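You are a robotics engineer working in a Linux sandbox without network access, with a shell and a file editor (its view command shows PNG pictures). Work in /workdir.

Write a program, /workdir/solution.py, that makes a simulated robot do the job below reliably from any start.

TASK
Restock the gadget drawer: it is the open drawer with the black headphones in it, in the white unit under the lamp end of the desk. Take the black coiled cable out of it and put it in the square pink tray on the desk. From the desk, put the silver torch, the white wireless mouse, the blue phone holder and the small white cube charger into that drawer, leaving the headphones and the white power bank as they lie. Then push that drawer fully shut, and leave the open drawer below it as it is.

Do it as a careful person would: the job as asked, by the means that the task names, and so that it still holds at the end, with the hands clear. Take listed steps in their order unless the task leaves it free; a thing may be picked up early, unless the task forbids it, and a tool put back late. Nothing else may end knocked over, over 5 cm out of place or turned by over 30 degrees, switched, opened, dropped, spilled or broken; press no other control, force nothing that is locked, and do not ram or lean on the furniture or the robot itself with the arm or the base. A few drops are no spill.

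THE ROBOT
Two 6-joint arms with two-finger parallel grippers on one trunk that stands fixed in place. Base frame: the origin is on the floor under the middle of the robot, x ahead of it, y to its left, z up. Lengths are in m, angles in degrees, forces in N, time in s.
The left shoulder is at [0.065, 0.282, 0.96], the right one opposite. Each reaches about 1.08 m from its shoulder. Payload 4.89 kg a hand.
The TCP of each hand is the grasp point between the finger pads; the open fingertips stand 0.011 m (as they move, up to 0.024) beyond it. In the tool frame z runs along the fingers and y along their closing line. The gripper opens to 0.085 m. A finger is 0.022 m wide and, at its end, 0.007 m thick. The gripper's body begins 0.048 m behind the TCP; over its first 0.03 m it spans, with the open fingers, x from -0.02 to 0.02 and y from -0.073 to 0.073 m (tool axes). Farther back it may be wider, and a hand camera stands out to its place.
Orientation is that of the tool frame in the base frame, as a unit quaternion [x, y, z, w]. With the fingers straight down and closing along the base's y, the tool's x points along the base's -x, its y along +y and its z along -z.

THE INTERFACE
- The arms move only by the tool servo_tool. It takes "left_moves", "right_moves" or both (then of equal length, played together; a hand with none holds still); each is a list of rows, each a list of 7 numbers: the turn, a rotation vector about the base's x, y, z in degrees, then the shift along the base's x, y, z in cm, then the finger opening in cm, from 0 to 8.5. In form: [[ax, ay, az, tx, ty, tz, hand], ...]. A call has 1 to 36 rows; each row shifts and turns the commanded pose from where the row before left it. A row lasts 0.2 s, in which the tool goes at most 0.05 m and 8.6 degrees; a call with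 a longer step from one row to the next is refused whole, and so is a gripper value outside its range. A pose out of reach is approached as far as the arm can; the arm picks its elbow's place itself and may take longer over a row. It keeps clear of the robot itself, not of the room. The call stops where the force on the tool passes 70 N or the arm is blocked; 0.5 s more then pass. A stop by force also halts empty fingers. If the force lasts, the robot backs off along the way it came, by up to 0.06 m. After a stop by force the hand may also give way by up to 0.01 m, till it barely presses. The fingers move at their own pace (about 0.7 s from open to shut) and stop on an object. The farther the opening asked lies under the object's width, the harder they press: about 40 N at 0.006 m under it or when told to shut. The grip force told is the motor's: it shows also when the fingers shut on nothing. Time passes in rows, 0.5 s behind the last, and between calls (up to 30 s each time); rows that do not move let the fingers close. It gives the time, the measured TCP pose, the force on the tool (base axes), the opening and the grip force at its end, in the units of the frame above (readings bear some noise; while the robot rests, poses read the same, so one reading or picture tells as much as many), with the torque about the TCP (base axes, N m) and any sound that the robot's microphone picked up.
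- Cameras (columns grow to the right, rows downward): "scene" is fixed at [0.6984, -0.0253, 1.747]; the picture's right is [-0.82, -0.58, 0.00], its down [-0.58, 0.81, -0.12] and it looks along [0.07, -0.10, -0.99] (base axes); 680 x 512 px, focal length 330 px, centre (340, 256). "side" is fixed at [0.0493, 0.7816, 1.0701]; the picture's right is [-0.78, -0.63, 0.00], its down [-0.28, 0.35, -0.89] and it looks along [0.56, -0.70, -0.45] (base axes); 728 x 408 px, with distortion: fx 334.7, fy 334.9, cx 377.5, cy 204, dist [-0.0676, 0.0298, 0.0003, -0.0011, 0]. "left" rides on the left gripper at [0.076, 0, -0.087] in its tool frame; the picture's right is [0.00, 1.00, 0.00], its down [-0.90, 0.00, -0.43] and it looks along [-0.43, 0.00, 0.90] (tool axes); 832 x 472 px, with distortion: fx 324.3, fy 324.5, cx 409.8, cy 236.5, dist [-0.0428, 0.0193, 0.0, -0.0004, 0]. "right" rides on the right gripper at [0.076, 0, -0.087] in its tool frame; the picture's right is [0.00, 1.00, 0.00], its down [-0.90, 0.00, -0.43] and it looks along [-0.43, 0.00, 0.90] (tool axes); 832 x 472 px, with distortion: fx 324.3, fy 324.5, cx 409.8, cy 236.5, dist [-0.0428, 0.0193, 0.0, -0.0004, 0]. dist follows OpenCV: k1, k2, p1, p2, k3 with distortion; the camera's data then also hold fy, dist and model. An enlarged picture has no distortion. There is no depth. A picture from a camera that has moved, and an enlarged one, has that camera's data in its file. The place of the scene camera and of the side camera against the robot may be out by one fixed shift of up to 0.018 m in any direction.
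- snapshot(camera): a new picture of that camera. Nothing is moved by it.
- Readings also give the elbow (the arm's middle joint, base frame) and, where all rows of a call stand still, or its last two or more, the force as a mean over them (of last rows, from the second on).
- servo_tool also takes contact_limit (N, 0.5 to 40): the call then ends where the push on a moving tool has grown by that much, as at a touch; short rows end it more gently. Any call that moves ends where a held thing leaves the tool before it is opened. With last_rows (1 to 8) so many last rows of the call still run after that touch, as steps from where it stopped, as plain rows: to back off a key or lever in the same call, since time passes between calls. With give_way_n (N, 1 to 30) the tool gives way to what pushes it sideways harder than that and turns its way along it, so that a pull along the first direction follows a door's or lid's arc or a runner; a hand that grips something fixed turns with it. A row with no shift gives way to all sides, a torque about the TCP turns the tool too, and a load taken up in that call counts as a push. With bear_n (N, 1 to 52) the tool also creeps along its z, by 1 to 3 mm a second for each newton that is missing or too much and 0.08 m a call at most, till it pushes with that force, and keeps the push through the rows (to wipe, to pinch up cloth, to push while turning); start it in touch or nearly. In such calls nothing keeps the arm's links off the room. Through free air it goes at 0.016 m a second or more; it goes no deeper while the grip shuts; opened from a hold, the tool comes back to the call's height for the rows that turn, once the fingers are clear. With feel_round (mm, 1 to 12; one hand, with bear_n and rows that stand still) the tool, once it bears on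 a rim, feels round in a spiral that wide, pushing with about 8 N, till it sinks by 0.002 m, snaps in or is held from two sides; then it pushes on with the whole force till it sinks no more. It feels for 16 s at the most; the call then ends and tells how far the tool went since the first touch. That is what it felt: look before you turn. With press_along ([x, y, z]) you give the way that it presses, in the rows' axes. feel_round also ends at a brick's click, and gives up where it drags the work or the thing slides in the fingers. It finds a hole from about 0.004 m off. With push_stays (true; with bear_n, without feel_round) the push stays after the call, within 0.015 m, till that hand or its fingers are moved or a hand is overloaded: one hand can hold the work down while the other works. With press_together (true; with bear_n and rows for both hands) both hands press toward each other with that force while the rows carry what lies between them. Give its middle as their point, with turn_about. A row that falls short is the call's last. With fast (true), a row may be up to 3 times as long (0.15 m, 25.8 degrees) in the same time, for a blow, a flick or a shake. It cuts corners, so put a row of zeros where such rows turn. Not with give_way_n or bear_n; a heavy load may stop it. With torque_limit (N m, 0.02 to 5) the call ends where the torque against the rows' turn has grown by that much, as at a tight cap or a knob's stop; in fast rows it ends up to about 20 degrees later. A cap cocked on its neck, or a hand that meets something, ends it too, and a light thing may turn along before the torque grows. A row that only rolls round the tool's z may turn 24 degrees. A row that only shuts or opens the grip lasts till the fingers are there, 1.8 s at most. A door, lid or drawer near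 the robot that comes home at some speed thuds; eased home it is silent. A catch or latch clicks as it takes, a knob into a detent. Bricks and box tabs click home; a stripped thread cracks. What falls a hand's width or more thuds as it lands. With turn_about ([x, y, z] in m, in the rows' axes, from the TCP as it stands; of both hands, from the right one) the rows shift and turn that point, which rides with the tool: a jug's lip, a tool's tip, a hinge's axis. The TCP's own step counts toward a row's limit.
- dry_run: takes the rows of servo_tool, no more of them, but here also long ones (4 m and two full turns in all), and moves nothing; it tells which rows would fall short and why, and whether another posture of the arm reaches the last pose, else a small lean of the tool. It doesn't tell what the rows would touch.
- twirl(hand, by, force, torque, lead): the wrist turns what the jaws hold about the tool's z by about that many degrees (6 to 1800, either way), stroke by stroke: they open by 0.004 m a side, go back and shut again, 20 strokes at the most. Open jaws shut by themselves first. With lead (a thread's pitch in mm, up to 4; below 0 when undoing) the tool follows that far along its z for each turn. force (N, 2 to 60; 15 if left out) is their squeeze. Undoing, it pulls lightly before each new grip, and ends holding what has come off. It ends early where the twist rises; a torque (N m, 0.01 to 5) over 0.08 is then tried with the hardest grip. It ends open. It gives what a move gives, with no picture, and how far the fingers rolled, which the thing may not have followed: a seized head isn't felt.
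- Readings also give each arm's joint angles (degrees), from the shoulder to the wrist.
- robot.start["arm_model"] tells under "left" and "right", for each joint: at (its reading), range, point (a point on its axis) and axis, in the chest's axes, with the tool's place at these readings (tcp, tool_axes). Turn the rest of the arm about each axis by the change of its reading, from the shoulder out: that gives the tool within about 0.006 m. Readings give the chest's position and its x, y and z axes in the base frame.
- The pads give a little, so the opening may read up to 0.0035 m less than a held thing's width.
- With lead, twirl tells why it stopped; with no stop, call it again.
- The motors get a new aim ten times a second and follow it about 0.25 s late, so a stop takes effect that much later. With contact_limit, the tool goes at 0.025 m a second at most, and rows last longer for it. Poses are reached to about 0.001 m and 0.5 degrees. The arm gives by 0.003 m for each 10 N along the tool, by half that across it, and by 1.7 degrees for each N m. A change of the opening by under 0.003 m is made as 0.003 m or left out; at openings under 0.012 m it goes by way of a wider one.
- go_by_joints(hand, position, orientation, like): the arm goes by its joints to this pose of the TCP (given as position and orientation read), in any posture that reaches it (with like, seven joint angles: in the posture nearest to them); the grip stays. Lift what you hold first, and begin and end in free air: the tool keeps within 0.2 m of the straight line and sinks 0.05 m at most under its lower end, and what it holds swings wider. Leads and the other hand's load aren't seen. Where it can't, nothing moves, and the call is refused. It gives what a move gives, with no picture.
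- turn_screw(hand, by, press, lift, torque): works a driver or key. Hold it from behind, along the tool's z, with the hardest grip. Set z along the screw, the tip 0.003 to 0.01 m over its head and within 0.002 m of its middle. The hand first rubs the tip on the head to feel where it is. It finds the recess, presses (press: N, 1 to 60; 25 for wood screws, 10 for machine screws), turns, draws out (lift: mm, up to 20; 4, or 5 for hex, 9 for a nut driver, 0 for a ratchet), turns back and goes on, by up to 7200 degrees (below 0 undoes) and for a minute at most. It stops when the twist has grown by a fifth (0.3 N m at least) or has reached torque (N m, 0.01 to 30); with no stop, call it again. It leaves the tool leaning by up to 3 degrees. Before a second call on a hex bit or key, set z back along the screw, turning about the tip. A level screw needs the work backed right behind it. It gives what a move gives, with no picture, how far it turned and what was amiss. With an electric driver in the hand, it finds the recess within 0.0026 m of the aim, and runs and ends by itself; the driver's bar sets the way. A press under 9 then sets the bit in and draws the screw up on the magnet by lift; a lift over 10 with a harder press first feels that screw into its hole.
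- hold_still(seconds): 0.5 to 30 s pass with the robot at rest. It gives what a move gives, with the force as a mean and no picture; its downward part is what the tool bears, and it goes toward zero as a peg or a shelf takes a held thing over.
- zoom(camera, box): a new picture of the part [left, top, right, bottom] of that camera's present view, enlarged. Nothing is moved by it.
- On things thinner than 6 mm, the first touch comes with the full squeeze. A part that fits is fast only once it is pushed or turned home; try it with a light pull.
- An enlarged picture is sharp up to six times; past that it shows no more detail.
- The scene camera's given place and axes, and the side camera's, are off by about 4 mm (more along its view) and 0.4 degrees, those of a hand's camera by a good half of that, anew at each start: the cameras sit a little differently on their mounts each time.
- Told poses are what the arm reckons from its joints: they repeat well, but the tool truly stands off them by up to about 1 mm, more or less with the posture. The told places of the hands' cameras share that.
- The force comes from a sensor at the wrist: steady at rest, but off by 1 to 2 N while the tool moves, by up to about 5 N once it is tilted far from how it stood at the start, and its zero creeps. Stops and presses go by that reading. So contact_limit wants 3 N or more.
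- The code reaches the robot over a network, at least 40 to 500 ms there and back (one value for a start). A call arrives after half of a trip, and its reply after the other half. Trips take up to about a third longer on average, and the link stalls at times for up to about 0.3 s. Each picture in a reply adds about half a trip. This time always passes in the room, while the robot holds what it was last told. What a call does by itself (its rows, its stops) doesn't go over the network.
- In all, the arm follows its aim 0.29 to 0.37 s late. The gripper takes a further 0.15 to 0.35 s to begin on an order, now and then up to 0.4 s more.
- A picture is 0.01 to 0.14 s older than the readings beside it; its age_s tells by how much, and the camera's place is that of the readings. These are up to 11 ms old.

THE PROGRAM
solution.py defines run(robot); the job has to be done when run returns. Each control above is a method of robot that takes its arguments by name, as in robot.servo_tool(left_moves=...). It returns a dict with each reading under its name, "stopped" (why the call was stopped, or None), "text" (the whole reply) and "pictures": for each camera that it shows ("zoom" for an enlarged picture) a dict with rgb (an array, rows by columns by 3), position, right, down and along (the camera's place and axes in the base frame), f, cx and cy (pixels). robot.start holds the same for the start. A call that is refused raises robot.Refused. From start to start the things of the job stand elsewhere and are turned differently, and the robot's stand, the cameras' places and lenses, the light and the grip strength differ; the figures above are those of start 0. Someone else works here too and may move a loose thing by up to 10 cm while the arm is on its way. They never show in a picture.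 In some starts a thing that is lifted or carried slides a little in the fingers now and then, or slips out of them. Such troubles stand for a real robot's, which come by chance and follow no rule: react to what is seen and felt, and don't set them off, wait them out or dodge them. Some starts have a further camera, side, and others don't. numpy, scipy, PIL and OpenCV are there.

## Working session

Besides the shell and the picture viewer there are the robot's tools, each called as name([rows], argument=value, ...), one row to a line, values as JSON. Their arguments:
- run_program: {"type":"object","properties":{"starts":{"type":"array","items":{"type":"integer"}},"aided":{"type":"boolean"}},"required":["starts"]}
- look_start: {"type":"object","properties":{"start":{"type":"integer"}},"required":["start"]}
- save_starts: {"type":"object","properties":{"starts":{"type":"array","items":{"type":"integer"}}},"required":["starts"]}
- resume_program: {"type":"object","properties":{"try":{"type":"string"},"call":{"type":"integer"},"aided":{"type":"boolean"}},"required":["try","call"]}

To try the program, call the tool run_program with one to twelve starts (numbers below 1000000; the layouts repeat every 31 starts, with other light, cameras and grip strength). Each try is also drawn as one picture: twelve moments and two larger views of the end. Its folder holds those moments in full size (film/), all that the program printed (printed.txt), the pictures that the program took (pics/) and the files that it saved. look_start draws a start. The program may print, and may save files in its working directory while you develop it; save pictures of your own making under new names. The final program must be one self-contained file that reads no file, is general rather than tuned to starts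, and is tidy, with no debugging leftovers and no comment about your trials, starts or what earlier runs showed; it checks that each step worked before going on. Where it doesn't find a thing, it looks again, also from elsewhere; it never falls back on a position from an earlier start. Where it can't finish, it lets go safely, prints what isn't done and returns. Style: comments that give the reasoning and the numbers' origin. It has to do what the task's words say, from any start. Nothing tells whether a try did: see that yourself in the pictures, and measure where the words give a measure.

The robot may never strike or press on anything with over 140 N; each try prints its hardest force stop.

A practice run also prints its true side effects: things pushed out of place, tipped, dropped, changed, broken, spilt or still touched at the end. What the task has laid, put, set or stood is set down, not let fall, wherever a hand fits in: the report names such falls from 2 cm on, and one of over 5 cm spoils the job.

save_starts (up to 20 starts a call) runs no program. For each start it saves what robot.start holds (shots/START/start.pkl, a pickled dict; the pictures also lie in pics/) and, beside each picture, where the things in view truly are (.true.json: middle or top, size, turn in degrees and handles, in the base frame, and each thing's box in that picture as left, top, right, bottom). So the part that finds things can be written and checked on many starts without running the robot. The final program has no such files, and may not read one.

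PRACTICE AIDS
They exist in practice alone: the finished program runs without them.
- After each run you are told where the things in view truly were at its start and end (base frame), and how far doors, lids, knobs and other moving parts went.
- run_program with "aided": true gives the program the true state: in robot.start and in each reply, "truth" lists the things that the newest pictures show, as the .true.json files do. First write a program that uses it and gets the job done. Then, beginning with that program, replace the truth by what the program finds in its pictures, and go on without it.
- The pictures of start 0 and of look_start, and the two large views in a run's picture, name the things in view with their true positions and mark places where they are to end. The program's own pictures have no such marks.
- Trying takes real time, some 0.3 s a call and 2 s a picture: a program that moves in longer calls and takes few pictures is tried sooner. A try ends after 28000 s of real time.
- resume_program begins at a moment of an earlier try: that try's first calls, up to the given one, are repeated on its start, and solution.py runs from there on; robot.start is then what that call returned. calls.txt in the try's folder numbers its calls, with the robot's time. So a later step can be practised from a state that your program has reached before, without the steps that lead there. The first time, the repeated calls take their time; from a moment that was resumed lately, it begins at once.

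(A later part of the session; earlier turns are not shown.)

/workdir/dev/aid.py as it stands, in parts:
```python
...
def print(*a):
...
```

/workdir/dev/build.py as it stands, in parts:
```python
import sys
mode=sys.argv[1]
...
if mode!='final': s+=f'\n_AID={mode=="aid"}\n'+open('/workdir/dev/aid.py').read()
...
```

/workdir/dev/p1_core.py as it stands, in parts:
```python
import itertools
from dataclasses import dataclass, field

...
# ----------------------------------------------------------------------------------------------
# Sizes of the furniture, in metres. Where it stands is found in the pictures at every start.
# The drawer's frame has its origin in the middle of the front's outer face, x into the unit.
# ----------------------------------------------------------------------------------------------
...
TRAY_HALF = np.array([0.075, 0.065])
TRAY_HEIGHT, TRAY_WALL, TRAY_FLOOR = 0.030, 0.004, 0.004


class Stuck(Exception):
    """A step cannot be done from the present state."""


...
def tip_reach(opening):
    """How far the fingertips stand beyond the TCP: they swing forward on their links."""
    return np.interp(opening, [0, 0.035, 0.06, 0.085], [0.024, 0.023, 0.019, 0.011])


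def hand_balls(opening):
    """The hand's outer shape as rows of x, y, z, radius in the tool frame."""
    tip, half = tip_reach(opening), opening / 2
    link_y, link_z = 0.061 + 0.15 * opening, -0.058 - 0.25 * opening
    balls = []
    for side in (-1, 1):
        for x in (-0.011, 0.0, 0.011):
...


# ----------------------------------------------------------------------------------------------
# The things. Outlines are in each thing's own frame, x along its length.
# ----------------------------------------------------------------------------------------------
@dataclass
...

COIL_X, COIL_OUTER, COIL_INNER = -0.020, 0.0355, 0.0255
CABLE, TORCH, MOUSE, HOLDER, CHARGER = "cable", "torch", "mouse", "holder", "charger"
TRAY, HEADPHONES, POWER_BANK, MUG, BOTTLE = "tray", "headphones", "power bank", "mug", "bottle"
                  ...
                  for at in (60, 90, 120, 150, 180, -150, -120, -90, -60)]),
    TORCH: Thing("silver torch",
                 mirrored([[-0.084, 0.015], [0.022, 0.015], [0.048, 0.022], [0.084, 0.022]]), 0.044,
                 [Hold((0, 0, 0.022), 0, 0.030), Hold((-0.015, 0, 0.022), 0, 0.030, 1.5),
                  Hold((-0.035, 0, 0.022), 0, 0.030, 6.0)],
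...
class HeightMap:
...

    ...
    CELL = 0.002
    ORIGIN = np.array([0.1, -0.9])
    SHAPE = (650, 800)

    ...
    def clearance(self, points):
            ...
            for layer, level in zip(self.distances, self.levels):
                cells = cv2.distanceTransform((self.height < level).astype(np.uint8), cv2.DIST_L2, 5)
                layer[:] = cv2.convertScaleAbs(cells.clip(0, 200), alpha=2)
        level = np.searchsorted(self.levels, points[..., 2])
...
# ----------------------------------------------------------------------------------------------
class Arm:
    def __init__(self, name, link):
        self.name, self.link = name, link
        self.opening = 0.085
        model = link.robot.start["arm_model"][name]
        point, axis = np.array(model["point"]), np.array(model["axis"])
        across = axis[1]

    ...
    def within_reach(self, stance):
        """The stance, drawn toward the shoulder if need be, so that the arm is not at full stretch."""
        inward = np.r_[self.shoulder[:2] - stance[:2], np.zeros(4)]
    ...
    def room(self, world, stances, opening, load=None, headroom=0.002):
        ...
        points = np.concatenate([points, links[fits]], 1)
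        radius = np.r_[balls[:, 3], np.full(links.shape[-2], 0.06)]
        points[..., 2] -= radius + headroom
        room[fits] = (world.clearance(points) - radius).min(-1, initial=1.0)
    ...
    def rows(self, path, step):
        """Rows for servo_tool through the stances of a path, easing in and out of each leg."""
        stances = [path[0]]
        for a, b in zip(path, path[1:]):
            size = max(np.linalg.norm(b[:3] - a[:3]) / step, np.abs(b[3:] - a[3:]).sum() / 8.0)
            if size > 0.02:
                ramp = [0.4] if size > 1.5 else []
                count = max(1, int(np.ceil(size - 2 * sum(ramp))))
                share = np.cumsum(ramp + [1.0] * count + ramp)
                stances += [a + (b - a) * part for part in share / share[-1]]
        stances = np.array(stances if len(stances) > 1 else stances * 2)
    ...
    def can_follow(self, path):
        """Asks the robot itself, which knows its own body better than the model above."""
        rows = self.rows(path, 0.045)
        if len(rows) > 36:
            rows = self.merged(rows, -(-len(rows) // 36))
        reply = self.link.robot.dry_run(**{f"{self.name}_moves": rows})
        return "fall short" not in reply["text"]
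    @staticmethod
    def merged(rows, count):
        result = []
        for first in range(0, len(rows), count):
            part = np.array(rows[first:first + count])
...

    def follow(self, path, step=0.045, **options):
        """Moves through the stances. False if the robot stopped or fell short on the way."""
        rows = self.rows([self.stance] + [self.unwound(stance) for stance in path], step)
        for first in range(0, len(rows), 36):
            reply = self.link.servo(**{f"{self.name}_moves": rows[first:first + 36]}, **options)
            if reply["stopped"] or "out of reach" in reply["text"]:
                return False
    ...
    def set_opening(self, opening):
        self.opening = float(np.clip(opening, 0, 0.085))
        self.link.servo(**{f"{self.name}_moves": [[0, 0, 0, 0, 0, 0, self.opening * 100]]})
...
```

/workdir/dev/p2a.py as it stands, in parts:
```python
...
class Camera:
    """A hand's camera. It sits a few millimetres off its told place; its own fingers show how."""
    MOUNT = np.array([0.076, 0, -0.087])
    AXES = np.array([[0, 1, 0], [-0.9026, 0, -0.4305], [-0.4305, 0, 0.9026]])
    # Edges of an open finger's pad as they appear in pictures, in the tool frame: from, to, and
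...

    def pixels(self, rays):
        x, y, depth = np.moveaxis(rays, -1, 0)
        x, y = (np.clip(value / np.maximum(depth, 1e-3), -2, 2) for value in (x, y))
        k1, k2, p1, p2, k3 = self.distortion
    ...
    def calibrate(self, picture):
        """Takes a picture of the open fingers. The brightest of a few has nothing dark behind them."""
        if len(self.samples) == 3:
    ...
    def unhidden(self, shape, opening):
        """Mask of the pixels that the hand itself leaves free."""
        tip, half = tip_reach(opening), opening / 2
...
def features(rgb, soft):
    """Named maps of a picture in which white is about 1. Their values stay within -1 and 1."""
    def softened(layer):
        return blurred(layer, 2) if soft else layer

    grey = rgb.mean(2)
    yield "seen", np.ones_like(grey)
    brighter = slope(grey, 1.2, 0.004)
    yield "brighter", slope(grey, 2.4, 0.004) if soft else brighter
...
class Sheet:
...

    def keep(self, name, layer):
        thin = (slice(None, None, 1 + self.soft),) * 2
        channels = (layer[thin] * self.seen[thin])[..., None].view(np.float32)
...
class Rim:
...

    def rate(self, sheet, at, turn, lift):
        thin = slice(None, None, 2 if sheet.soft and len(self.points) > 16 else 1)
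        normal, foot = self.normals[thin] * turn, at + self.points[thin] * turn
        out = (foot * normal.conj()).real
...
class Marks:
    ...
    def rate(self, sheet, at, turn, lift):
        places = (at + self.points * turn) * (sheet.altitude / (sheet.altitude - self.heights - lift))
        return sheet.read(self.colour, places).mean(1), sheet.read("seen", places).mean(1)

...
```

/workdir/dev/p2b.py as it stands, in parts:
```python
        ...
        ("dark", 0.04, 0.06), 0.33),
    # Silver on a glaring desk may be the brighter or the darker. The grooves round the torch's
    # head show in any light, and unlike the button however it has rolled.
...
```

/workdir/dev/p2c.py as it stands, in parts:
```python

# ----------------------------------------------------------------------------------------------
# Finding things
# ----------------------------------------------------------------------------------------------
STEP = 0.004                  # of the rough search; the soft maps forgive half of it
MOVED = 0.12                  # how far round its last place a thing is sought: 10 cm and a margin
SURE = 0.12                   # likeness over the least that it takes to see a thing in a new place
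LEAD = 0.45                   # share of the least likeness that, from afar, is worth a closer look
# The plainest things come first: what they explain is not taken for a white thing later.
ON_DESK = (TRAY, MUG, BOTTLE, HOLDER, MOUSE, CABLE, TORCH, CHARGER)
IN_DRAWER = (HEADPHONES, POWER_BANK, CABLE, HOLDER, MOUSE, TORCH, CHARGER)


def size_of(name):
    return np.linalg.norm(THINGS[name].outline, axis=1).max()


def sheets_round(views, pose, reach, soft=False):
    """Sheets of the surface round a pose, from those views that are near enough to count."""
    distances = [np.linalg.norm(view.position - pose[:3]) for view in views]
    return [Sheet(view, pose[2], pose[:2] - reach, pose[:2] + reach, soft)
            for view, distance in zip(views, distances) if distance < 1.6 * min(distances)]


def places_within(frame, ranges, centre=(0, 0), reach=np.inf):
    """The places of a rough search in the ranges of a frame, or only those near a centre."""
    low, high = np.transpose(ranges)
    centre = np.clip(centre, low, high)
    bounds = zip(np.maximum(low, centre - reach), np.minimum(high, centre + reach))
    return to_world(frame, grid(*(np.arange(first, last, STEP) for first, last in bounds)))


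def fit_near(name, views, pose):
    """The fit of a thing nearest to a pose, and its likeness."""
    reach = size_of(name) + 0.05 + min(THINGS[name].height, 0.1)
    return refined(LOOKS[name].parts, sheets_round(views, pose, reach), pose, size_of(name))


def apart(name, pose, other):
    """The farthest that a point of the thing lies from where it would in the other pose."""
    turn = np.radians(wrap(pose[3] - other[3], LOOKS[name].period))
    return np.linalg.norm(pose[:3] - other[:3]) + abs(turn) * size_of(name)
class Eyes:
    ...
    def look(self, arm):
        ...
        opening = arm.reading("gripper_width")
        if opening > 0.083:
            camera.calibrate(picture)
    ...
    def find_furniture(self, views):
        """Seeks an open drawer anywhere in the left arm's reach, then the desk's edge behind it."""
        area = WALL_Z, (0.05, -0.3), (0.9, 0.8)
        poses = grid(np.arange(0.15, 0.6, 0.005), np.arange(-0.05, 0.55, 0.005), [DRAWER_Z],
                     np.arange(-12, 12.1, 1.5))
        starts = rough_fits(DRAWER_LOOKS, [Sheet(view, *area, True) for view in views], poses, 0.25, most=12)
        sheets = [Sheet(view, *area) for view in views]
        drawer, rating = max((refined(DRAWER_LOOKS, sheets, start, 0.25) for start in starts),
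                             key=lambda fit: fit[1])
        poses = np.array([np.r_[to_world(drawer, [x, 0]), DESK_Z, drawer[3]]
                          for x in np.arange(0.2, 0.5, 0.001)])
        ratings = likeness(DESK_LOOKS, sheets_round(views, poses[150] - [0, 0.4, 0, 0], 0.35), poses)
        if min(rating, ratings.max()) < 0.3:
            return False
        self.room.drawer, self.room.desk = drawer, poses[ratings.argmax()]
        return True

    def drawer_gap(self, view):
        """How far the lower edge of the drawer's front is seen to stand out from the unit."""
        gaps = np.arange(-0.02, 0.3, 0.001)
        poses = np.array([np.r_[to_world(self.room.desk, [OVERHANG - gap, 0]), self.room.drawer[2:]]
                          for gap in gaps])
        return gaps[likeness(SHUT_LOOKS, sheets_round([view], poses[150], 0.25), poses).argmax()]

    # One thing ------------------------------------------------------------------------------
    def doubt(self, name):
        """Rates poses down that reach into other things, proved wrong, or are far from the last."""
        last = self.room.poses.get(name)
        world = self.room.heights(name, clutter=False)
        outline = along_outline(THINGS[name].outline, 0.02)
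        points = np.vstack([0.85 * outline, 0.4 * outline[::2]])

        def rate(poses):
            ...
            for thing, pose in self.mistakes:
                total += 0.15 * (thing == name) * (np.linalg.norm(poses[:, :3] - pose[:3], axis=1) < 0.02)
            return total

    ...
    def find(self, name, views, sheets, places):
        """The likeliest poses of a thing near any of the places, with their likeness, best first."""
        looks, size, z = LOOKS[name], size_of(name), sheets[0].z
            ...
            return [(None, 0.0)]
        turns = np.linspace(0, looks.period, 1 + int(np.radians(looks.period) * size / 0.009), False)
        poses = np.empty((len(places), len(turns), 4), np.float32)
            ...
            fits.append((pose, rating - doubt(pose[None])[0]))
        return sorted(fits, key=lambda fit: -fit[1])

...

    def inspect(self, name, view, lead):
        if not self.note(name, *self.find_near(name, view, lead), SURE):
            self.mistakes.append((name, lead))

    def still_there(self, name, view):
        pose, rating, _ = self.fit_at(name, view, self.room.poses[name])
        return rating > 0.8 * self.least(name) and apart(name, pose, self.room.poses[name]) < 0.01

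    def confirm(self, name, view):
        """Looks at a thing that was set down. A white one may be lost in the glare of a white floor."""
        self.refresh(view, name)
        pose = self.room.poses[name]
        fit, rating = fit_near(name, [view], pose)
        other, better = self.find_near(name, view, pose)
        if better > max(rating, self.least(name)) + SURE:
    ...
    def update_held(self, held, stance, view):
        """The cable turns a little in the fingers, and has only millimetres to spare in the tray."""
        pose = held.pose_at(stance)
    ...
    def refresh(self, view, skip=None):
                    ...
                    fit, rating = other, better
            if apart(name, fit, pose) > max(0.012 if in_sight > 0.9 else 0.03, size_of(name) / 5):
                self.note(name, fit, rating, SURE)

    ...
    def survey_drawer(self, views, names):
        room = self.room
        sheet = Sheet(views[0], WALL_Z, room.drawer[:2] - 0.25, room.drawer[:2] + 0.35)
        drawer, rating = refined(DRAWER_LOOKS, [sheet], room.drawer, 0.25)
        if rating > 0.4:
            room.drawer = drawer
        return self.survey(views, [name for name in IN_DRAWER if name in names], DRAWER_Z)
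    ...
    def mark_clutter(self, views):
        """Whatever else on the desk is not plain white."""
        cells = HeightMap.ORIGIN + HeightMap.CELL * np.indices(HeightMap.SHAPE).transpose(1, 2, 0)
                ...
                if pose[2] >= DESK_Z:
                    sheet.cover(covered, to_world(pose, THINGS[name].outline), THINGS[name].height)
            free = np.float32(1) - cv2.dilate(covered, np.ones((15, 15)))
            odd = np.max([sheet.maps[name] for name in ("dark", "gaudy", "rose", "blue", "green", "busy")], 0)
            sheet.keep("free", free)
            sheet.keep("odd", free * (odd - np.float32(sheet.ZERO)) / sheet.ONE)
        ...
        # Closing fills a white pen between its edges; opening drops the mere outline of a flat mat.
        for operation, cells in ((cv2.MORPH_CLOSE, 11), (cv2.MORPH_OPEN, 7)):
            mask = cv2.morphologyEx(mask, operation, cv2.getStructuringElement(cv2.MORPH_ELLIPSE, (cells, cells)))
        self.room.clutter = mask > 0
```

```bash
cd /workdir/dev; python3 build.py final /tmp/final.py; python3 -m pyflakes /tmp/final.py 2>&1 | head; python3 - <<'E'
import ast,re,collections
s=open('/tmp/final.py').read(); t=ast.parse(s)
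toks=collections.Counter(re.findall(r'[A-Za-z_]\w*',re.sub(r'#.*','',s)))
defs=set()
for n in ast.walk(t):
    if isinstance(n,(ast.FunctionDef,ast.ClassDef)): defs.add(n.name)
    if isinstance(n,ast.Name) and isinstance(n.ctx,ast.Store): defs.add(n.id)
    if isinstance(n,ast.Attribute) and isinstance(n.ctx,ast.Store): defs.add(n.attr)
    if isinstance(n,ast.arg): defs.add(n.arg)
print([d for d in defs if toks[d]<2])
# unused locals
for f in ast.walk(t):
    if isinstance(f,ast.FunctionDef):
        st={n.id for n in ast.walk(f) if isinstance(n,ast.Name) and isinstance(n.ctx,ast.Store)}|{a.arg for a in f.args.args}
        ld={n.id for n in ast.walk(f) if isinstance(n,ast.Name) and isinstance(n.ctx,ast.Load)}
        u=st-ld-{'_','self'}
        if u: print(f.name,u)
print(sum(len(l)>100 for l in s.split('\n')),'long lines')
for k in ('seen','brighter','warmer','busy','edge','glow','seam','groove','glint','dark','tint','gaudy','blue','pink','rose','green'): print(k,s.count(f'"{k}"'),end='; ')
E
grep -h "^Trouble" ../runs/0{09,1?,2?}_*/trace.txt | sort | uniq -c | sort -rn; grep -h "left the tool" ../runs/0{09,1?,2?}_*/trace.txt | cut -c1-70
```

```text
final 1792 lines
python3.13: No module named pyflakes
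['run']
42 long lines
seen 5; brighter 10; warmer 4; busy 7; edge 8; glow 7; seam 7; groove 2; glint 3; dark 13; tint 4; gaudy 2; blue 4; pink 3; rose 4; green 5;      13 Trouble: neither arm can take the small white cube charger where it lies
      6 Trouble: the white wireless mouse slipped out of the fingers
      2 Trouble: the silver torch slipped out of the fingers
      1 Trouble: the small white cube charger slipped out of the fingers
      1 Trouble: the small white cube charger is not where it was
      1 Trouble: the silver torch is not where it was
      1 Trouble: the fingers did not close on the white wireless mouse as they should
      1 Trouble: the black coiled cable slipped out of the fingers
   [121] t=202.3 left at [0.73, -0.0343, 0.8149] F [0.3, -0.4, 0.1] w 
   [245] t=384.9 left at [0.7136, -0.1869, 0.767] F [1.6, -1.0, 0.2] w
   [99] t=191.4 left at [0.7729, -0.2332, 0.8168] F [-0.3, 0.1, -0.4] 
   [80] t=131.8 left at [0.8317, 0.1425, 0.8159] F [-0.1, 0.4, 0.1] w 
   [242] t=357.8 right at [0.7899, -0.3938, 0.8087] F [0.1, -0.3, -0.5
   [90] t=151.5 left at [0.7902, 0.0393, 0.8119] F [-0.8, 0.0, -0.1] w
   [144] t=247.2 left at [0.7589, -0.0452, 0.8145] F [-0.6, -0.6, -0.1
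   [98] t=169.9 right at [0.8921, -0.3381, 0.8058] F [0.0, 0.5, -0.9] 
   [116] t=274.0 left at [0.7968, 0.089, 0.7883] F [-0.3, 0.4, -0.7] w
   [42] t=129.3 left at [0.4223, 0.3462, 0.3475] F [0.4, -1.1, 1.5] w 
   [80] t=206.1 right at [0.8779, -0.0639, 0.8178] F [-1.8, -0.9, 0.0]
   [95] t=214.9 left at [0.8067, -0.235, 0.7982] F [-0.8, -0.8, -1.1] 
   [119] t=231.0 left at [0.5732, 0.1809, 0.4507] F [0.3, -0.2, -0.7] 
   [158] t=312.1 left at [0.8091, 0.1419, 0.7918] F [-0.4, 0.7, -0.1] 
   [112] t=249.9 right at [0.8843, -0.1111, 0.815] F [1.2, -1.3, 0.1] 
   [99] t=188.1 left at [0.4681, 0.3159, 0.3456] F [0.3, -0.6, 0.7] w 
   [135] t=247.7 right at [0.8812, -0.2127, 0.8153] F [-0.5, -0.1, -0.grep: ../runs/009_*/trace.txt: No such file or directory
grep: ../runs/009_*/trace.txt: No such file or directory
```

```bash
cd /workdir/dev; grep -c "neither arm" ../runs/0[12]*/trace.txt | grep -v ":0"; mkdir -p bak1; cp p1_core.py p2a.py p2b.py p2c.py p3_plan.py p4_job.py bak1/; awk 'length>100{print FILENAME":"FNR": "length}' p1_core.py p2a.py p2c.py p3_plan.py p4_job.py
```

```text
../runs/012_start18/trace.txt:18
../runs/019_start53/trace.txt:8
../runs/020_start53/trace.txt:5
p1_core.py:239: 101
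p1_core.py:321: 103
p2a.py:47: 103
p2a.py:271: 102
p2c.py:69: 109
p2c.py:75: 101
p2c.py:102: 106
p2c.py:108: 101
p2c.py:119: 101
p2c.py:123: 108
p2c.py:173: 104
p2c.py:184: 101
p2c.py:256: 110
p2c.py:266: 114
p3_plan.py:103: 101
p3_plan.py:141: 102
p3_plan.py:153: 110
p3_plan.py:185: 101
p3_plan.py:264: 101
p4_job.py:63: 102
p4_job.py:220: 103
p4_job.py:284: 103
p4_job.py:299: 101
p4_job.py:337: 101
```

```bash
cd /workdir/dev; export OMP_NUM_THREADS=1
python3 - <<'E'
from ed import *
P='p1_core.py'
sub(P,'import itertools\n','''"""Restocks the gadget drawer: the cable to the tray, four gadgets to the drawer, the drawer shut.

Only the hands' cameras are used: they are always there, and close up they place a thing to a
millimetre or two. Things are found by fitting their outlines and markings to the pictures, and
every move is planned against a height map of what has been seen. A thing is looked at again just
before the grasp and after it is set down; fingers and loads come down by touch. Only the left arm
reaches into the drawer, so the right arm passes things on by way of the desk.

Lengths are in metres, angles in degrees, forces in newtons.
"""
import itertools
''')
sub(P,'''# Sizes of the furniture, in metres. Where it stands is found in the pictures at every start.
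''','''# The furniture's own sizes, as measured on it. Where it stands is found in the pictures.
''')
sub(P,'''    """How far the fingertips stand beyond the TCP: they swing forward on their links."""''',
'''    """How far the fingertips stand beyond the TCP: 11 mm when open, 24 mm when shut."""''')
sub(P,'''    """The hand's outer shape as rows of x, y, z, radius in the tool frame."""''',
'''    """The hand's outer shape as rows of x, y, z, radius in the tool frame.

    Finger, body and camera have the sizes of the robot's data; the links between finger and body,
    which swing out with the opening, are measured on the hand.
    """''')
sub(P,'''# The things. Outlines are in each thing's own frame, x along its length.
''','''# The things, as measured on them. Outlines are in each thing's own frame, x along its length.
# A hold's cost grows with its distance from the thing's middle, where it hangs most steadily.
''')
sub(P,'''COIL_X, COIL_OUTER, COIL_INNER = -0.020, 0.0355, 0.0255
''','''COIL_X, COIL_OUTER, COIL_INNER = -0.020, 0.0355, 0.0255          # the cable's middle and radii
''')
sub(P,'''    TORCH: Thing("silver torch",
                 mirrored([[-0.084, 0.015], [0.022, 0.015], [0.048, 0.022], [0.084, 0.022]]), 0.044,
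''','''    # The slots leave room for the fingers between the things, and keep clear of the power bank's
    # side of the drawer; where a slot is taken, the nearest free place is used.
    TORCH: Thing("silver torch",
                 mirrored([[-0.084, 0.015], [0.022, 0.015], [0.048, 0.022], [0.084, 0.022]]), 0.044,
''')
sub(P,'''    ORIGIN = np.array([0.1, -0.9])
''','''    ORIGIN = np.array([0.1, -0.9])        # with the shape, all that the arms reach of the room
''')
sub(P,'''                cells = cv2.distanceTransform((self.height < level).astype(np.uint8), cv2.DIST_L2, 5)
''','''                free = (self.height < level).astype(np.uint8)
                cells = cv2.distanceTransform(free, cv2.DIST_L2, 5)
''')
sub(P,'''class Arm:
    def __init__(self, name, link):
        self.name, self.link = name, link
        self.opening = 0.085
''','''class Arm:
    """The lengths of its links are taken from the model that the robot gives of itself."""

    def __init__(self, name, link):
        self.name, self.link = name, link
        self.opening = WIDE_OPEN
''')
sub(P,'''TRAY_HEIGHT, TRAY_WALL, TRAY_FLOOR = 0.030, 0.004, 0.004
''','''TRAY_HEIGHT, TRAY_WALL, TRAY_FLOOR = 0.030, 0.004, 0.004

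WIDE_OPEN = 0.085             # the grippers' largest opening
MOST_ROWS = 36                # in one call of servo_tool
STRIDE = 0.045                # of a row in free air: just under the 0.05 that a row may go
''')
sub(P,'''        """The stance, drawn toward the shoulder if need be, so that the arm is not at full stretch."""''',
'''        """The stance, drawn toward the shoulder if the arm would be at full stretch."""''')
sub(P,'''        radius = np.r_[balls[:, 3], np.full(links.shape[-2], 0.06)]
''','''        radius = np.r_[balls[:, 3], np.full(links.shape[-2], 0.06)]      # over the links' girth
''')
sub(P,'''        """Rows for servo_tool through the stances of a path, easing in and out of each leg."""
''','''        """Rows for servo_tool through the stances of a path, easing in and out of each leg.

        A row goes one step at most, and turns by 8 of the 8.6 degrees that it may.
        """
''')
sub(P,'''                ramp = [0.4] if size > 1.5 else []
                count = max(1, int(np.ceil(size - 2 * sum(ramp))))
                share = np.cumsum(ramp + [1.0] * count + ramp)
''','''                easing = [0.4] if size > 1.5 else []
                count = max(1, int(np.ceil(size - 2 * sum(easing))))
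                share = np.cumsum(easing + [1.0] * count + easing)
''')
sub(P,'''        rows = self.rows(path, 0.045)
        if len(rows) > 36:
            rows = self.merged(rows, -(-len(rows) // 36))
''','''        rows = self.rows(path, STRIDE)
        if len(rows) > MOST_ROWS:
            rows = self.merged(rows, int(np.ceil(len(rows) / MOST_ROWS)))
''')
sub(P,'''    def merged(rows, count):
''','''    def merged(rows, count):
        """Every so many rows as one: a dry run takes long rows, but no more of them."""
''')
sub(P,'step=0.045, **options','step=STRIDE, **options')
sub(P,'''        for first in range(0, len(rows), 36):
            reply = self.link.servo(**{f"{self.name}_moves": rows[first:first + 36]}, **options)
''','''        for first in range(0, len(rows), MOST_ROWS):
            moves = {f"{self.name}_moves": rows[first:first + MOST_ROWS]}
            reply = self.link.servo(**moves, **options)
''')
sub(P,'np.clip(opening, 0, 0.085)','np.clip(opening, 0, WIDE_OPEN)')

P='p2a.py'
sub(P,'''    MOUNT = np.array([0.076, 0, -0.087])
''','''    MOUNT = np.array([0.076, 0, -0.087])              # place and axes from the robot's data
''')
sub(P,'''    def pixels(self, rays):
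''','''    def pixels(self, rays):
        """Where rays in the camera's axes meet the picture, by OpenCV's model of the lens."""
''')
sub(P,'''        """Takes a picture of the open fingers. The brightest of a few has nothing dark behind them."""''',
'''        """Fits the pads' edges in a picture of the open fingers.

        In the brightest of three pictures, nothing dark lies behind the black pads.
        """''')
sub(P,'''        """Mask of the pixels that the hand itself leaves free."""''','''        """Mask of the pixels that the hand itself, as boxes round its parts, leaves free."""''')
sub(P,'''    """Named maps of a picture in which white is about 1. Their values stay within -1 and 1."""
''','''    """Named maps of a picture in which white is about 1. Their values stay within -1 and 1.

    Each ramp starts over the pictures' grain and colour noise, and is full for the thing that it
    is meant for. Sizes are pixels, so millimetres: the mouse's seams are up to 4 mm wide, the
    torch's grooves and the charger's prongs under 2 mm.
    """
''')
sub(P,'''        places = (at + self.points * turn) * (sheet.altitude / (sheet.altitude - self.heights - lift))
''','''        zoom = sheet.altitude / (sheet.altitude - self.heights - lift)
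        places = (at + self.points * turn) * zoom
''')
sub(P,'''    def rate(self, sheet, at, turn, lift):
        thin =''','''    def rate(self, sheet, at, turn, lift):
        """The rating of each pose, and the share of the lines that is in sight."""
        thin =''')
sub(P,'''    def keep(self, name, layer):
        thin''','''    def keep(self, name, layer):
        thin''')

open('p2b.py','w').write('''

# ----------------------------------------------------------------------------------------------
# How things look. Places are measured on the things. The weights of what speaks for a thing add
# up to about 1, and are largest for what nothing else in the room has; a negative weight marks
# what it must not show. The part that sifts best comes first.
# ----------------------------------------------------------------------------------------------
def line(corners, spacing):
    """Points along a line of (x, y, height) corners."""
    corners = np.array(corners, float)
    length = np.r_[0, np.cumsum(np.linalg.norm(np.diff(corners, axis=0), axis=1))]
    at = np.linspace(0, length[-1], 2 + int(length[-1] / spacing))
    return np.stack([np.interp(at, length, column) for column in corners.T], -1)


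def dots_round(outline, spacing, height):
    return at_height(along_outline(outline, spacing), height)


def both_sides(points):
    return np.vstack([points, np.array(points) * [1, -1, 1]])


def loop(corners):
    return [np.vstack([corners, corners[:1]])]


def flanks(left):
    """The two sides of a thing, from the left one listed from back to front."""
    return np.split(mirrored(left), 2)


def upright(low, high):
    return [(0, low), (0, high)]


def round_bar(radius, axis):
    return [(radius * (1 - np.cos(a)), axis + radius * np.sin(a)) for a in np.radians([-35, 0, 35])]


@dataclass
class Looks:
    """How a thing appears."""
    parts: list
    hint: tuple               # (map, side of a square, least mean): where it is worth seeking
    least: float              # likeness from which it counts as seen: half that of a clear view
    period: float = 360.0     # it looks the same after this turn


CABLE_PLUGS = (loop(rectangle(0.031, 0.055, 0.0055, 0.0175))
               + loop(rectangle(0.031, 0.055, -0.0165, -0.0085)))
TORCH_BODY = flanks([(-0.078, 0.0148), (0.020, 0.0148)])
TORCH_HEAD = flanks([(0.024, 0.015), (0.044, 0.022), (0.078, 0.022)])
TORCH_RIBS = [[(x, -0.011), (x, 0.011)] for x in (0.048, 0.053, 0.059, 0.064)]
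TORCH_GROOVES = both_sides([(x, y, z) for x in (0.050, 0.056, 0.062)
                            for y, z in [(0.004, 0.044), (0.012, 0.041)]])
TORCH_SHADOW = both_sides(line([(-0.075, 0.017, 0.016), (0.02, 0.017, 0.02)], 0.02))
TORCH_BACK = [(-0.075, 0, 0.030), (-0.045, 0, 0.031), (-0.015, 0, 0.033), (0.024, 0, 0.036),
              (0.038, 0, 0.041)]
MOUSE_BASE = mirrored([[-0.053, 0.006], [-0.048, 0.018], [-0.042, 0.024], [-0.030, 0.030],
                       [-0.015, 0.032], [0.006, 0.030], [0.030, 0.029], [0.042, 0.026],
                       [0.050, 0.019], [0.053, 0.008]])
MOUSE_SIDE_SEAMS = both_sides(np.vstack([
    line([(-0.034, 0.0255, 0.020), (-0.018, 0.0285, 0.023), (0.007, 0.026, 0.022)], 0.008),
    line([(-0.043, 0.003, 0.022), (-0.041, 0.010, 0.022), (-0.030, 0.020, 0.026)], 0.008),
    line([(0.013, 0.0225, 0.024), (0.036, 0.022, 0.018)], 0.008)]))
MOUSE_KEY_SEAMS = both_sides(line([(-0.005, 0.001, 0.034), (0.0, 0.0045, 0.034),
                                   (0.018, 0.0065, 0.030), (0.036, 0.0055, 0.022)], 0.008))
MOUSE_WHEEL_SLOT = [(0.004, 0, 0.034), (0.010, 0, 0.032), (0.023, 0, 0.030), (0.032, 0, 0.026),
                    (0.040, 0, 0.021), (0.048, 0, 0.016)]
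MOUSE_SHELL = both_sides(line([(-0.034, 0.005, 0.030), (-0.018, 0.010, 0.034),
                               (0.0, 0.014, 0.031), (0.040, 0.014, 0.019)], 0.01))
CHARGER_BODY = loop(rectangle(-0.008, 0.022, -0.014, 0.014))
CHARGER_TOP = grid([-0.002, 0.016], [-0.008, 0.008], [0.026])
CUPS_OUTSIDE = flanks([(-0.085, 0.081), (-0.025, 0.083)])
CUPS_INSIDE = [side[::-1] for side in flanks([(-0.085, 0.050), (-0.025, 0.051)])]
CUPS_ENDS = [[(-0.092, 0.072), (-0.092, 0.054)], [(-0.092, -0.054), (-0.092, -0.072)]]
HEADBAND = both_sides([(0.0, 0.074, 0.036), (0.045, 0.052, 0.036), (0.07, 0.015, 0.036)])

LOOKS = {
    CABLE: Looks([
        Rim(loop(circle(COIL_X, 0, COIL_OUTER, 32)), upright(0.003, 0.011), "darker", 0.3, 0.007),
        Rim(loop(circle(COIL_X, 0, COIL_INNER, 32)[::-1]), upright(0.003, 0.011), "darker", 0.25,
            0.007),
        Rim(CABLE_PLUGS, upright(0.002, 0.008), "darker", 0.3, 0.006),
        Marks(at_height(circle(COIL_X, 0, 0.030, 8), 0.008), "dark", 0.1),
        Marks(grid([0.037, 0.049], [0.0115, -0.0125], [0.006]), "dark", 0.15)],
        ("dark", 0.04, 0.06), 0.33),
    # Silver on a glaring desk may be the brighter or the darker. The grooves round the torch's
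    # head show in any light, and unlike its black button however it has rolled.
    TORCH: Looks([
        Rim(TORCH_BODY, round_bar(0.0148, 0.0175), "edge", 0.15, 0.008),
        Rim(TORCH_HEAD, round_bar(0.02, 0.022), "edge", 0.25, 0.008),
        Rim(TORCH_HEAD, round_bar(0.02, 0.022), "brighter", 0.15, 0.008),
        Rim([[(-0.081, 0.008), (-0.081, -0.008)]], upright(0.004, 0.027), "edge", 0.15),
        Rim([[(0.080, -0.01), (0.080, 0.01)]], upright(0.004, 0.043), "edge", 0.1),
        Rim(TORCH_RIBS, [(0, 0.042)], "edge", 0.15, 0.007),
        Marks(TORCH_GROOVES, "groove", 0.3),
        Marks(TORCH_SHADOW, "glow", -0.15),
        Rim(loop(rectangle(-0.003, 0.016, -0.001, 0.010)), [(0, 0.035)], "darker", 0.1),
        Marks(grid([0.002, 0.011], [0.002, 0.007], [0.035]), "dark", 0.1),
        Marks(TORCH_BACK, "tint", -0.5),
        Marks(TORCH_BACK, "dark", -0.2)],
        ("busy", 0.04, 0.1), 0.34),
    # White on white, the mouse is known by the dark seams of its shell.
    MOUSE: Looks([
        Rim(loop(MOUSE_BASE), [(0, 0.004), (0, 0.010), (0.006, 0.022)], "brighter", 0.2, 0.007),
        Marks(MOUSE_SIDE_SEAMS, "seam", 0.4),
        Marks(MOUSE_KEY_SEAMS, "seam", 0.25),
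        Marks(MOUSE_WHEEL_SLOT, "seam", 0.25),
        Marks(MOUSE_SHELL, "seam", -0.6),
        Marks(MOUSE_SHELL, "dark", -1.0),
        Marks(MOUSE_SHELL[::3], "tint", -0.6)],
        ("seam", 0.04, 0.08), 0.36),
    HOLDER: Looks([
        Rim(loop(THINGS[HOLDER].outline), upright(0, 0.023), "cooler", 0.7),
        Marks(grid([-0.018, 0, 0.018], [-0.012, 0.012], [0.012]), "blue", 0.3)],
        ("blue", 0.02, 0.4), 0.3, 180),
    # In a shadow the charger's sides are as dull as the desk, but its plain top still stands out.
    # Its two prongs glint and the gap between them does not. Prongs that point away are hidden
    # behind the bright body, so brightness there speaks for them too.
    CHARGER: Looks([
        Marks(grid([-0.004, 0.018], [-0.010, 0.010], [0.026]), "glow", 0.14),
        Rim(CHARGER_BODY, upright(0.002, 0.024), "edge", 0.38, 0.003),
        Marks(grid([-0.015, -0.019], [-0.0063, 0.0063], [0.014]), "busy", 0.14),
        Marks(grid([-0.015, -0.018, -0.021], [-0.0063, 0.0063], [0.014]), "glint", 0.31),
        Marks(grid([-0.015, -0.018, -0.021], [0], [0.014]), "glint", -0.3),
        Marks(grid([-0.013, -0.017], [0], [0.013]), "glow", 0.035),
        Rim(CHARGER_BODY, upright(0.002, 0.024), "brighter", 0.1, 0.003),
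        Rim(CHARGER_BODY, [(0, 0.025)], "brighter", 0.12, 0.003),
        Marks(dots_round(rectangle(-0.013, 0.027, -0.019, 0.019), 0.012, 0.012), "glow", -0.15),
        Marks(grid([0.001, 0.007, 0.013], [-0.006, 0, 0.006], [0.026]), "busy", -0.07),
        Marks(CHARGER_TOP, "tint", -0.5),
        Marks(CHARGER_TOP, "dark", -0.5),
        Marks(CHARGER_TOP, "seam", -0.2)],
        ("busy", 0.05, 0.05), 0.38),
    TRAY: Looks([
        Rim(loop(THINGS[TRAY].outline), [(0.004, 0), (0, TRAY_HEIGHT)], "warmer", 0.8, 0.008),
        Marks(dots_round(THINGS[TRAY].outline * 0.85, 0.04, 0.015), "pink", 0.2)],
        ("pink", 0.11, 0.5), 0.4, 180),
    # The power bank is a plain bright slab with a shadow all round.
    POWER_BANK: Looks([
        Rim(loop(THINGS[POWER_BANK].outline), upright(0.003, 0.013), "brighter", 0.5, 0.007),
        Marks(dots_round(rectangle(-0.072, 0.072, -0.036, 0.036), 0.012, 0.006), "glow", -0.4),
        Marks(dots_round(rectangle(-0.065, 0.065, -0.029, 0.029), 0.02, 0.015), "glow", 0.2),
        Marks(grid([-0.03, 0, 0.03], [-0.02, 0.02], [0.016]), "busy", -0.3)],
        ("seen", 0.09, 0.3), 0.4, 180),
    HEADPHONES: Looks([
        Rim(CUPS_OUTSIDE, upright(0.02, 0.055), "darker", 0.25, 0.01),
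        Rim(CUPS_INSIDE, upright(0.015, 0.06), "darker", 0.25, 0.01),
        Rim(CUPS_ENDS, round_bar(0.036, 0.036), "darker", 0.15),
        Marks(both_sides(grid([-0.075, -0.035], [0.066], [0.04])), "dark", 0.2),
        Marks(HEADBAND, "dark", 0.2),
        Marks(grid([-0.07, -0.03], [-0.02, 0.02], [0.03]), "dark", -0.4)],
        ("dark", 0.16, 0.12), 0.4),
    # These two are round, and only ever seen from the robot's side. The bottle is clear but for
    # its green label, whose lower edge tells where it stands.
    MUG: Looks([
        Rim([circle(0, 0, 0.039)[3:14]], [(0.008, 0), (0, 0.095)], "warmer", 0.6),
        Marks(grid([-0.03], [-0.015, 0.015], [0.01, 0.045, 0.08]), "rose", 0.4)],
        ("rose", 0.05, 0.5), 0.4, 1),
    BOTTLE: Looks([
        Marks(at_height(circle(0, 0, 0.032, 24)[8:17], 0.072), "green", 1.0),
        Marks(at_height(circle(0, 0, 0.032, 24)[9:16], 0.056), "green", -0.5)],
        ("green", 0.08, 0.01), 0.3, 1),
}

# The furniture is whiter and cooler than the brown floor beside it. The drawer shows by the tops
# of its side walls, which end at its front, and by that front's top on both sides of the notch.
WALL_TOP = [(0, WALL_Z - DRAWER_Z)]
DRAWER_LOOKS = [
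    part for change in ("brighter", "cooler") for part in (
        Rim(flanks([(0.02, OUTER_HALF), (0.26, OUTER_HALF)]), WALL_TOP, change, 0.3, 0.02),
        Rim(flanks([(-0.07, OUTER_HALF), (-0.01, OUTER_HALF)]), WALL_TOP, change, -0.15, 0.015),
        Rim([[(0, 0.15), (0, 0.08)], [(0, -0.08), (0, -0.15)]], [(0, 0.138)], change, 0.2, 0.01))]
DESK_LOOKS = [Rim([[(0, -0.25), (0, -0.6)]], upright(-0.03, 0), change, 0.5, 0.01)
              for change in ("brighter", "cooler")]
FRONT_FOOT_LOOKS = [Rim([[(0, 0.13), (0, -0.13)]], [(0, -0.007)], "brighter", 1.0)]
''')

P='p2c.py'
sub(P,'''    bounds = zip(''','''    bounds = zip(''')
between(P,'''        """Seeks an open drawer anywhere''','''    # One thing ---''','''        """Seeks an open drawer anywhere in the left arm's reach, then the desk's edge behind it."""
        area = WALL_Z, (0.05, -0.3), (0.9, 0.8)
        poses = grid(np.arange(0.15, 0.6, 0.005), np.arange(-0.05, 0.55, 0.005), [DRAWER_Z],
                     np.arange(-12, 12.1, 1.5))
        sheets = [Sheet(view, *area, soft=True) for view in views]
        rough = rough_fits(DRAWER_LOOKS, sheets, poses, DRAWER_SIZE, most=12)
        sheets = [Sheet(view, *area) for view in views]
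        drawer, rating = max((refined(DRAWER_LOOKS, sheets, pose, DRAWER_SIZE) for pose in rough),
                             key=lambda fit: fit[1])
        # The drawer's runners are 0.42 long. The desk's edge is read to its right, over the floor.
        poses = np.array([np.r_[to_world(drawer, [x, 0]), DESK_Z, drawer[3]]
                          for x in np.arange(0.2, 0.5, 0.001)])
        sheets = sheets_round(views, poses[len(poses) // 2] - [0, 0.4, 0, 0], 0.35)
        ratings = likeness(DESK_LOOKS, sheets, poses)
        if min(rating, ratings.max()) < FURNITURE_LEAST:
            return False
        self.room.drawer, self.room.desk = drawer, poses[ratings.argmax()]
        return True

    def drawer_gap(self, view):
        """How far the lower edge of the drawer's front is seen to stand out from the unit."""
        gaps = np.arange(-0.02, 0.3, 0.001)
        poses = np.array([np.r_[to_world(self.room.desk, [OVERHANG - gap, 0]), self.room.drawer[2:]]
                          for gap in gaps])
        sheets = sheets_round([view], poses[150], DRAWER_SIZE)
        return gaps[likeness(FRONT_FOOT_LOOKS, sheets, poses).argmax()]

''')
sub(P,'''# The plainest things come first''','''FURNITURE_LEAST = 0.3         # the likeness asked of the drawer's walls and of the desk's edge
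DRAWER_SIZE = 0.25            # how far the lines that show the drawer reach from its origin
# The plainest things come first''')
sub(P,'''        """Rates poses down that reach into other things, proved wrong, or are far from the last."""
''','''        """Rates poses down that reach into other things, proved wrong, or are far from the last.

        The first alone rules a pose out; the others only decide between fits that are about equal.
        """
''')
sub(P,'''                total += 0.15 * (thing == name) * (np.linalg.norm(poses[:, :3] - pose[:3], axis=1) < 0.02)
''','''                if thing == name:
                    total += 0.15 * (np.linalg.norm(poses[:, :3] - pose[:3], axis=1) < 0.02)
''')
sub(P,'''        """The likeliest poses of a thing near any of the places, with their likeness, best first."""''',
'''        """The likeliest poses of a thing at any of the places, with their likeness, best first."""''')
between(P,'''        turns = np.linspace(0, looks.period''','''        return sorted(fits''','''        # From one turn to the next the thing's ends go 9 mm, about two steps of the search.
        count = 1 + int(np.radians(looks.period) * size / 0.009)
        poses = np.empty((len(places), count, 4), np.float32)
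        poses[..., :2], poses[..., 2] = places[:, None], z
        poses[..., 3] = np.linspace(0, looks.period, count, endpoint=False)
        doubt, fits = self.doubt(name), []
        for rough in rough_fits(looks.parts, sheets, poses.reshape(-1, 4), size, looks.period,
                                doubt=doubt):
            rough[2] = z if name == TRAY else self.room.floor_at(rough)
            pose, rating = fit_near(name, views, rough)
            fits.append((pose, rating - doubt(pose[None])[0]))
''')
sub(P,'''    def inspect(self, name, view, lead):
''','''    def inspect(self, name, view, lead):
        """Decides from a close picture whether a lead is the thing."""
''')
sub(P,'''    def still_there(self, name, view):
''','''    def still_there(self, name, view):
        """For a picture from just over the thing, in which the fingers hide some of it."""
''')
sub(P,'''        """Looks at a thing that was set down. A white one may be lost in the glare of a white floor."""''',
'''        """Looks at a thing that was set down.

        The torch and the charger can vanish in the glare of the white floor. They were felt to
        touch down, so they count as lying there unless they are seen elsewhere.
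        """''')
sub(P,'''        """The cable turns a little in the fingers, and has only millimetres to spare in the tray."""''',
'''        """The cable turns a little in the fingers, and has little room to spare in the tray."""''')
sub(P,'''            if apart(name, fit, pose) > max(0.012 if in_sight > 0.9 else 0.03, size_of(name) / 5):
''','''            # A slanted or partial view is less exact than the one that placed the thing.
            if apart(name, fit, pose) > max(0.012 if in_sight > 0.9 else 0.03, size_of(name) / 5):
''')
sub(P,'''        room = self.room
        sheet = Sheet(views[0], WALL_Z, room.drawer[:2] - 0.25, room.drawer[:2] + 0.35)
        drawer, rating = refined(DRAWER_LOOKS, [sheet], room.drawer, 0.25)
        if rating > 0.4:
''','''        """These views are nearer than the first ones, so they also place the drawer better."""
        room = self.room
        sheet = Sheet(views[0], WALL_Z, room.drawer[:2] - 0.25, room.drawer[:2] + 0.35)
        drawer, rating = refined(DRAWER_LOOKS, [sheet], room.drawer, DRAWER_SIZE)
        if rating > FURNITURE_LEAST + 0.1:
''')
sub(P,'''        """Whatever else on the desk is not plain white."""''','''        """Notes whatever else is on the desk, up to a hand's width beyond the arms' reach."""''')
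sub(P,'''                    sheet.cover(covered, to_world(pose, THINGS[name].outline), THINGS[name].height)
''','''                    sheet.cover(covered, to_world(pose, THINGS[name].outline), THINGS[name].height)
''')
sub(P,'''            odd = np.max([sheet.maps[name] for name in ("dark", "gaudy", "rose", "blue", "green", "busy")], 0)
''','''            odd = np.max([sheet.maps[name] for name in NOT_BARE], 0)
''')
sub(P,'''IN_DRAWER = (HEADPHONES, POWER_BANK, CABLE, HOLDER, MOUSE, TORCH, CHARGER)
''','''IN_DRAWER = (HEADPHONES, POWER_BANK, CABLE, HOLDER, MOUSE, TORCH, CHARGER)
NOT_BARE = ("dark", "gaudy", "rose", "blue", "green", "busy")     # maps that the desk is low in
''')
sub(P,'''        for operation, cells in ((cv2.MORPH_CLOSE, 11), (cv2.MORPH_OPEN, 7)):
            mask = cv2.morphologyEx(mask, operation, cv2.getStructuringElement(cv2.MORPH_ELLIPSE, (cells, cells)))
''','''        for operation, width in ((cv2.MORPH_CLOSE, 11), (cv2.MORPH_OPEN, 7)):
            disc = cv2.getStructuringElement(cv2.MORPH_ELLIPSE, (width, width))
            mask = cv2.morphologyEx(mask, operation, disc)
''')
sub(P,"if opening > 0.083:","if opening > WIDE_OPEN - 0.002:")
E
awk 'length>100{print FILENAME":"FNR": "$0}' p1_core.py p2a.py p2b.py p2c.py p3_plan.py p4_job.py; grep -n "0\.085\|0\.045" p3_plan.py p4_job.py
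```

```text
p3_plan.py:103:         return (at_height(outline, self.pose[2] + TIP_GAP) - self.stance[:3]) @ tool_axes(self.level)
p3_plan.py:141:     costs = [cost + tightness(room - 0.015) + (angles[:, 1] / 25) ** 2 + abs(wrap(angles[:, 0])) / 180
p3_plan.py:153:     room = in_parts(lambda some: world.clearance(at_height(to_world(some[:, None], points), z)).min(1), poses)
p3_plan.py:185:         stances = np.c_[points, poses[:, 3] + hold.turn + flip, np.tile([pitch, 0], (len(poses), 1))]
p3_plan.py:264:     """Cost of a way for a load that may slip: its height, and how far it is over things or floor."""
p4_job.py:63:         for x, y, pitch in [(0.60, 0.25, -22), (0.68, 0.25, 0), (0.62, 0.10, -10), (0.62, 0.40, -10)]:
p4_job.py:220:             if early < 0.013 or early < 0.022 and any(abs(early - other) < 0.002 for other in heights):
p4_job.py:284:         for gap, y, pitch in itertools.product((0.05, 0.04, 0.03), (0, -0.13, -0.19), (-15, -30, -40)):
p4_job.py:299:         # Eased home, and pressed harder only if it is felt or seen to stop short of the unit's face.
p4_job.py:337:                 steps.append(f"the {THINGS[name].title} fell into the {place} and was not laid anew")
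p3_plan.py:117:            opening = min(hold.width + spare, 0.085)
p3_plan.py:142:             for cost, room in (arm.room(world, stances, 0.085) for arm in arms)]
p3_plan.py:186:        posture, space = taker.room(world, stances, min(hold.width + 0.024, 0.085))
p4_job.py:26:        self.move(arm, path[1:], held, 0.028 if held else 0.045)
p4_job.py:28:    def move(self, arm, path, held=None, step=0.045):
p4_job.py:50:        arm.opening = 0.085
p4_job.py:154:            arm.opening = 0.085
```

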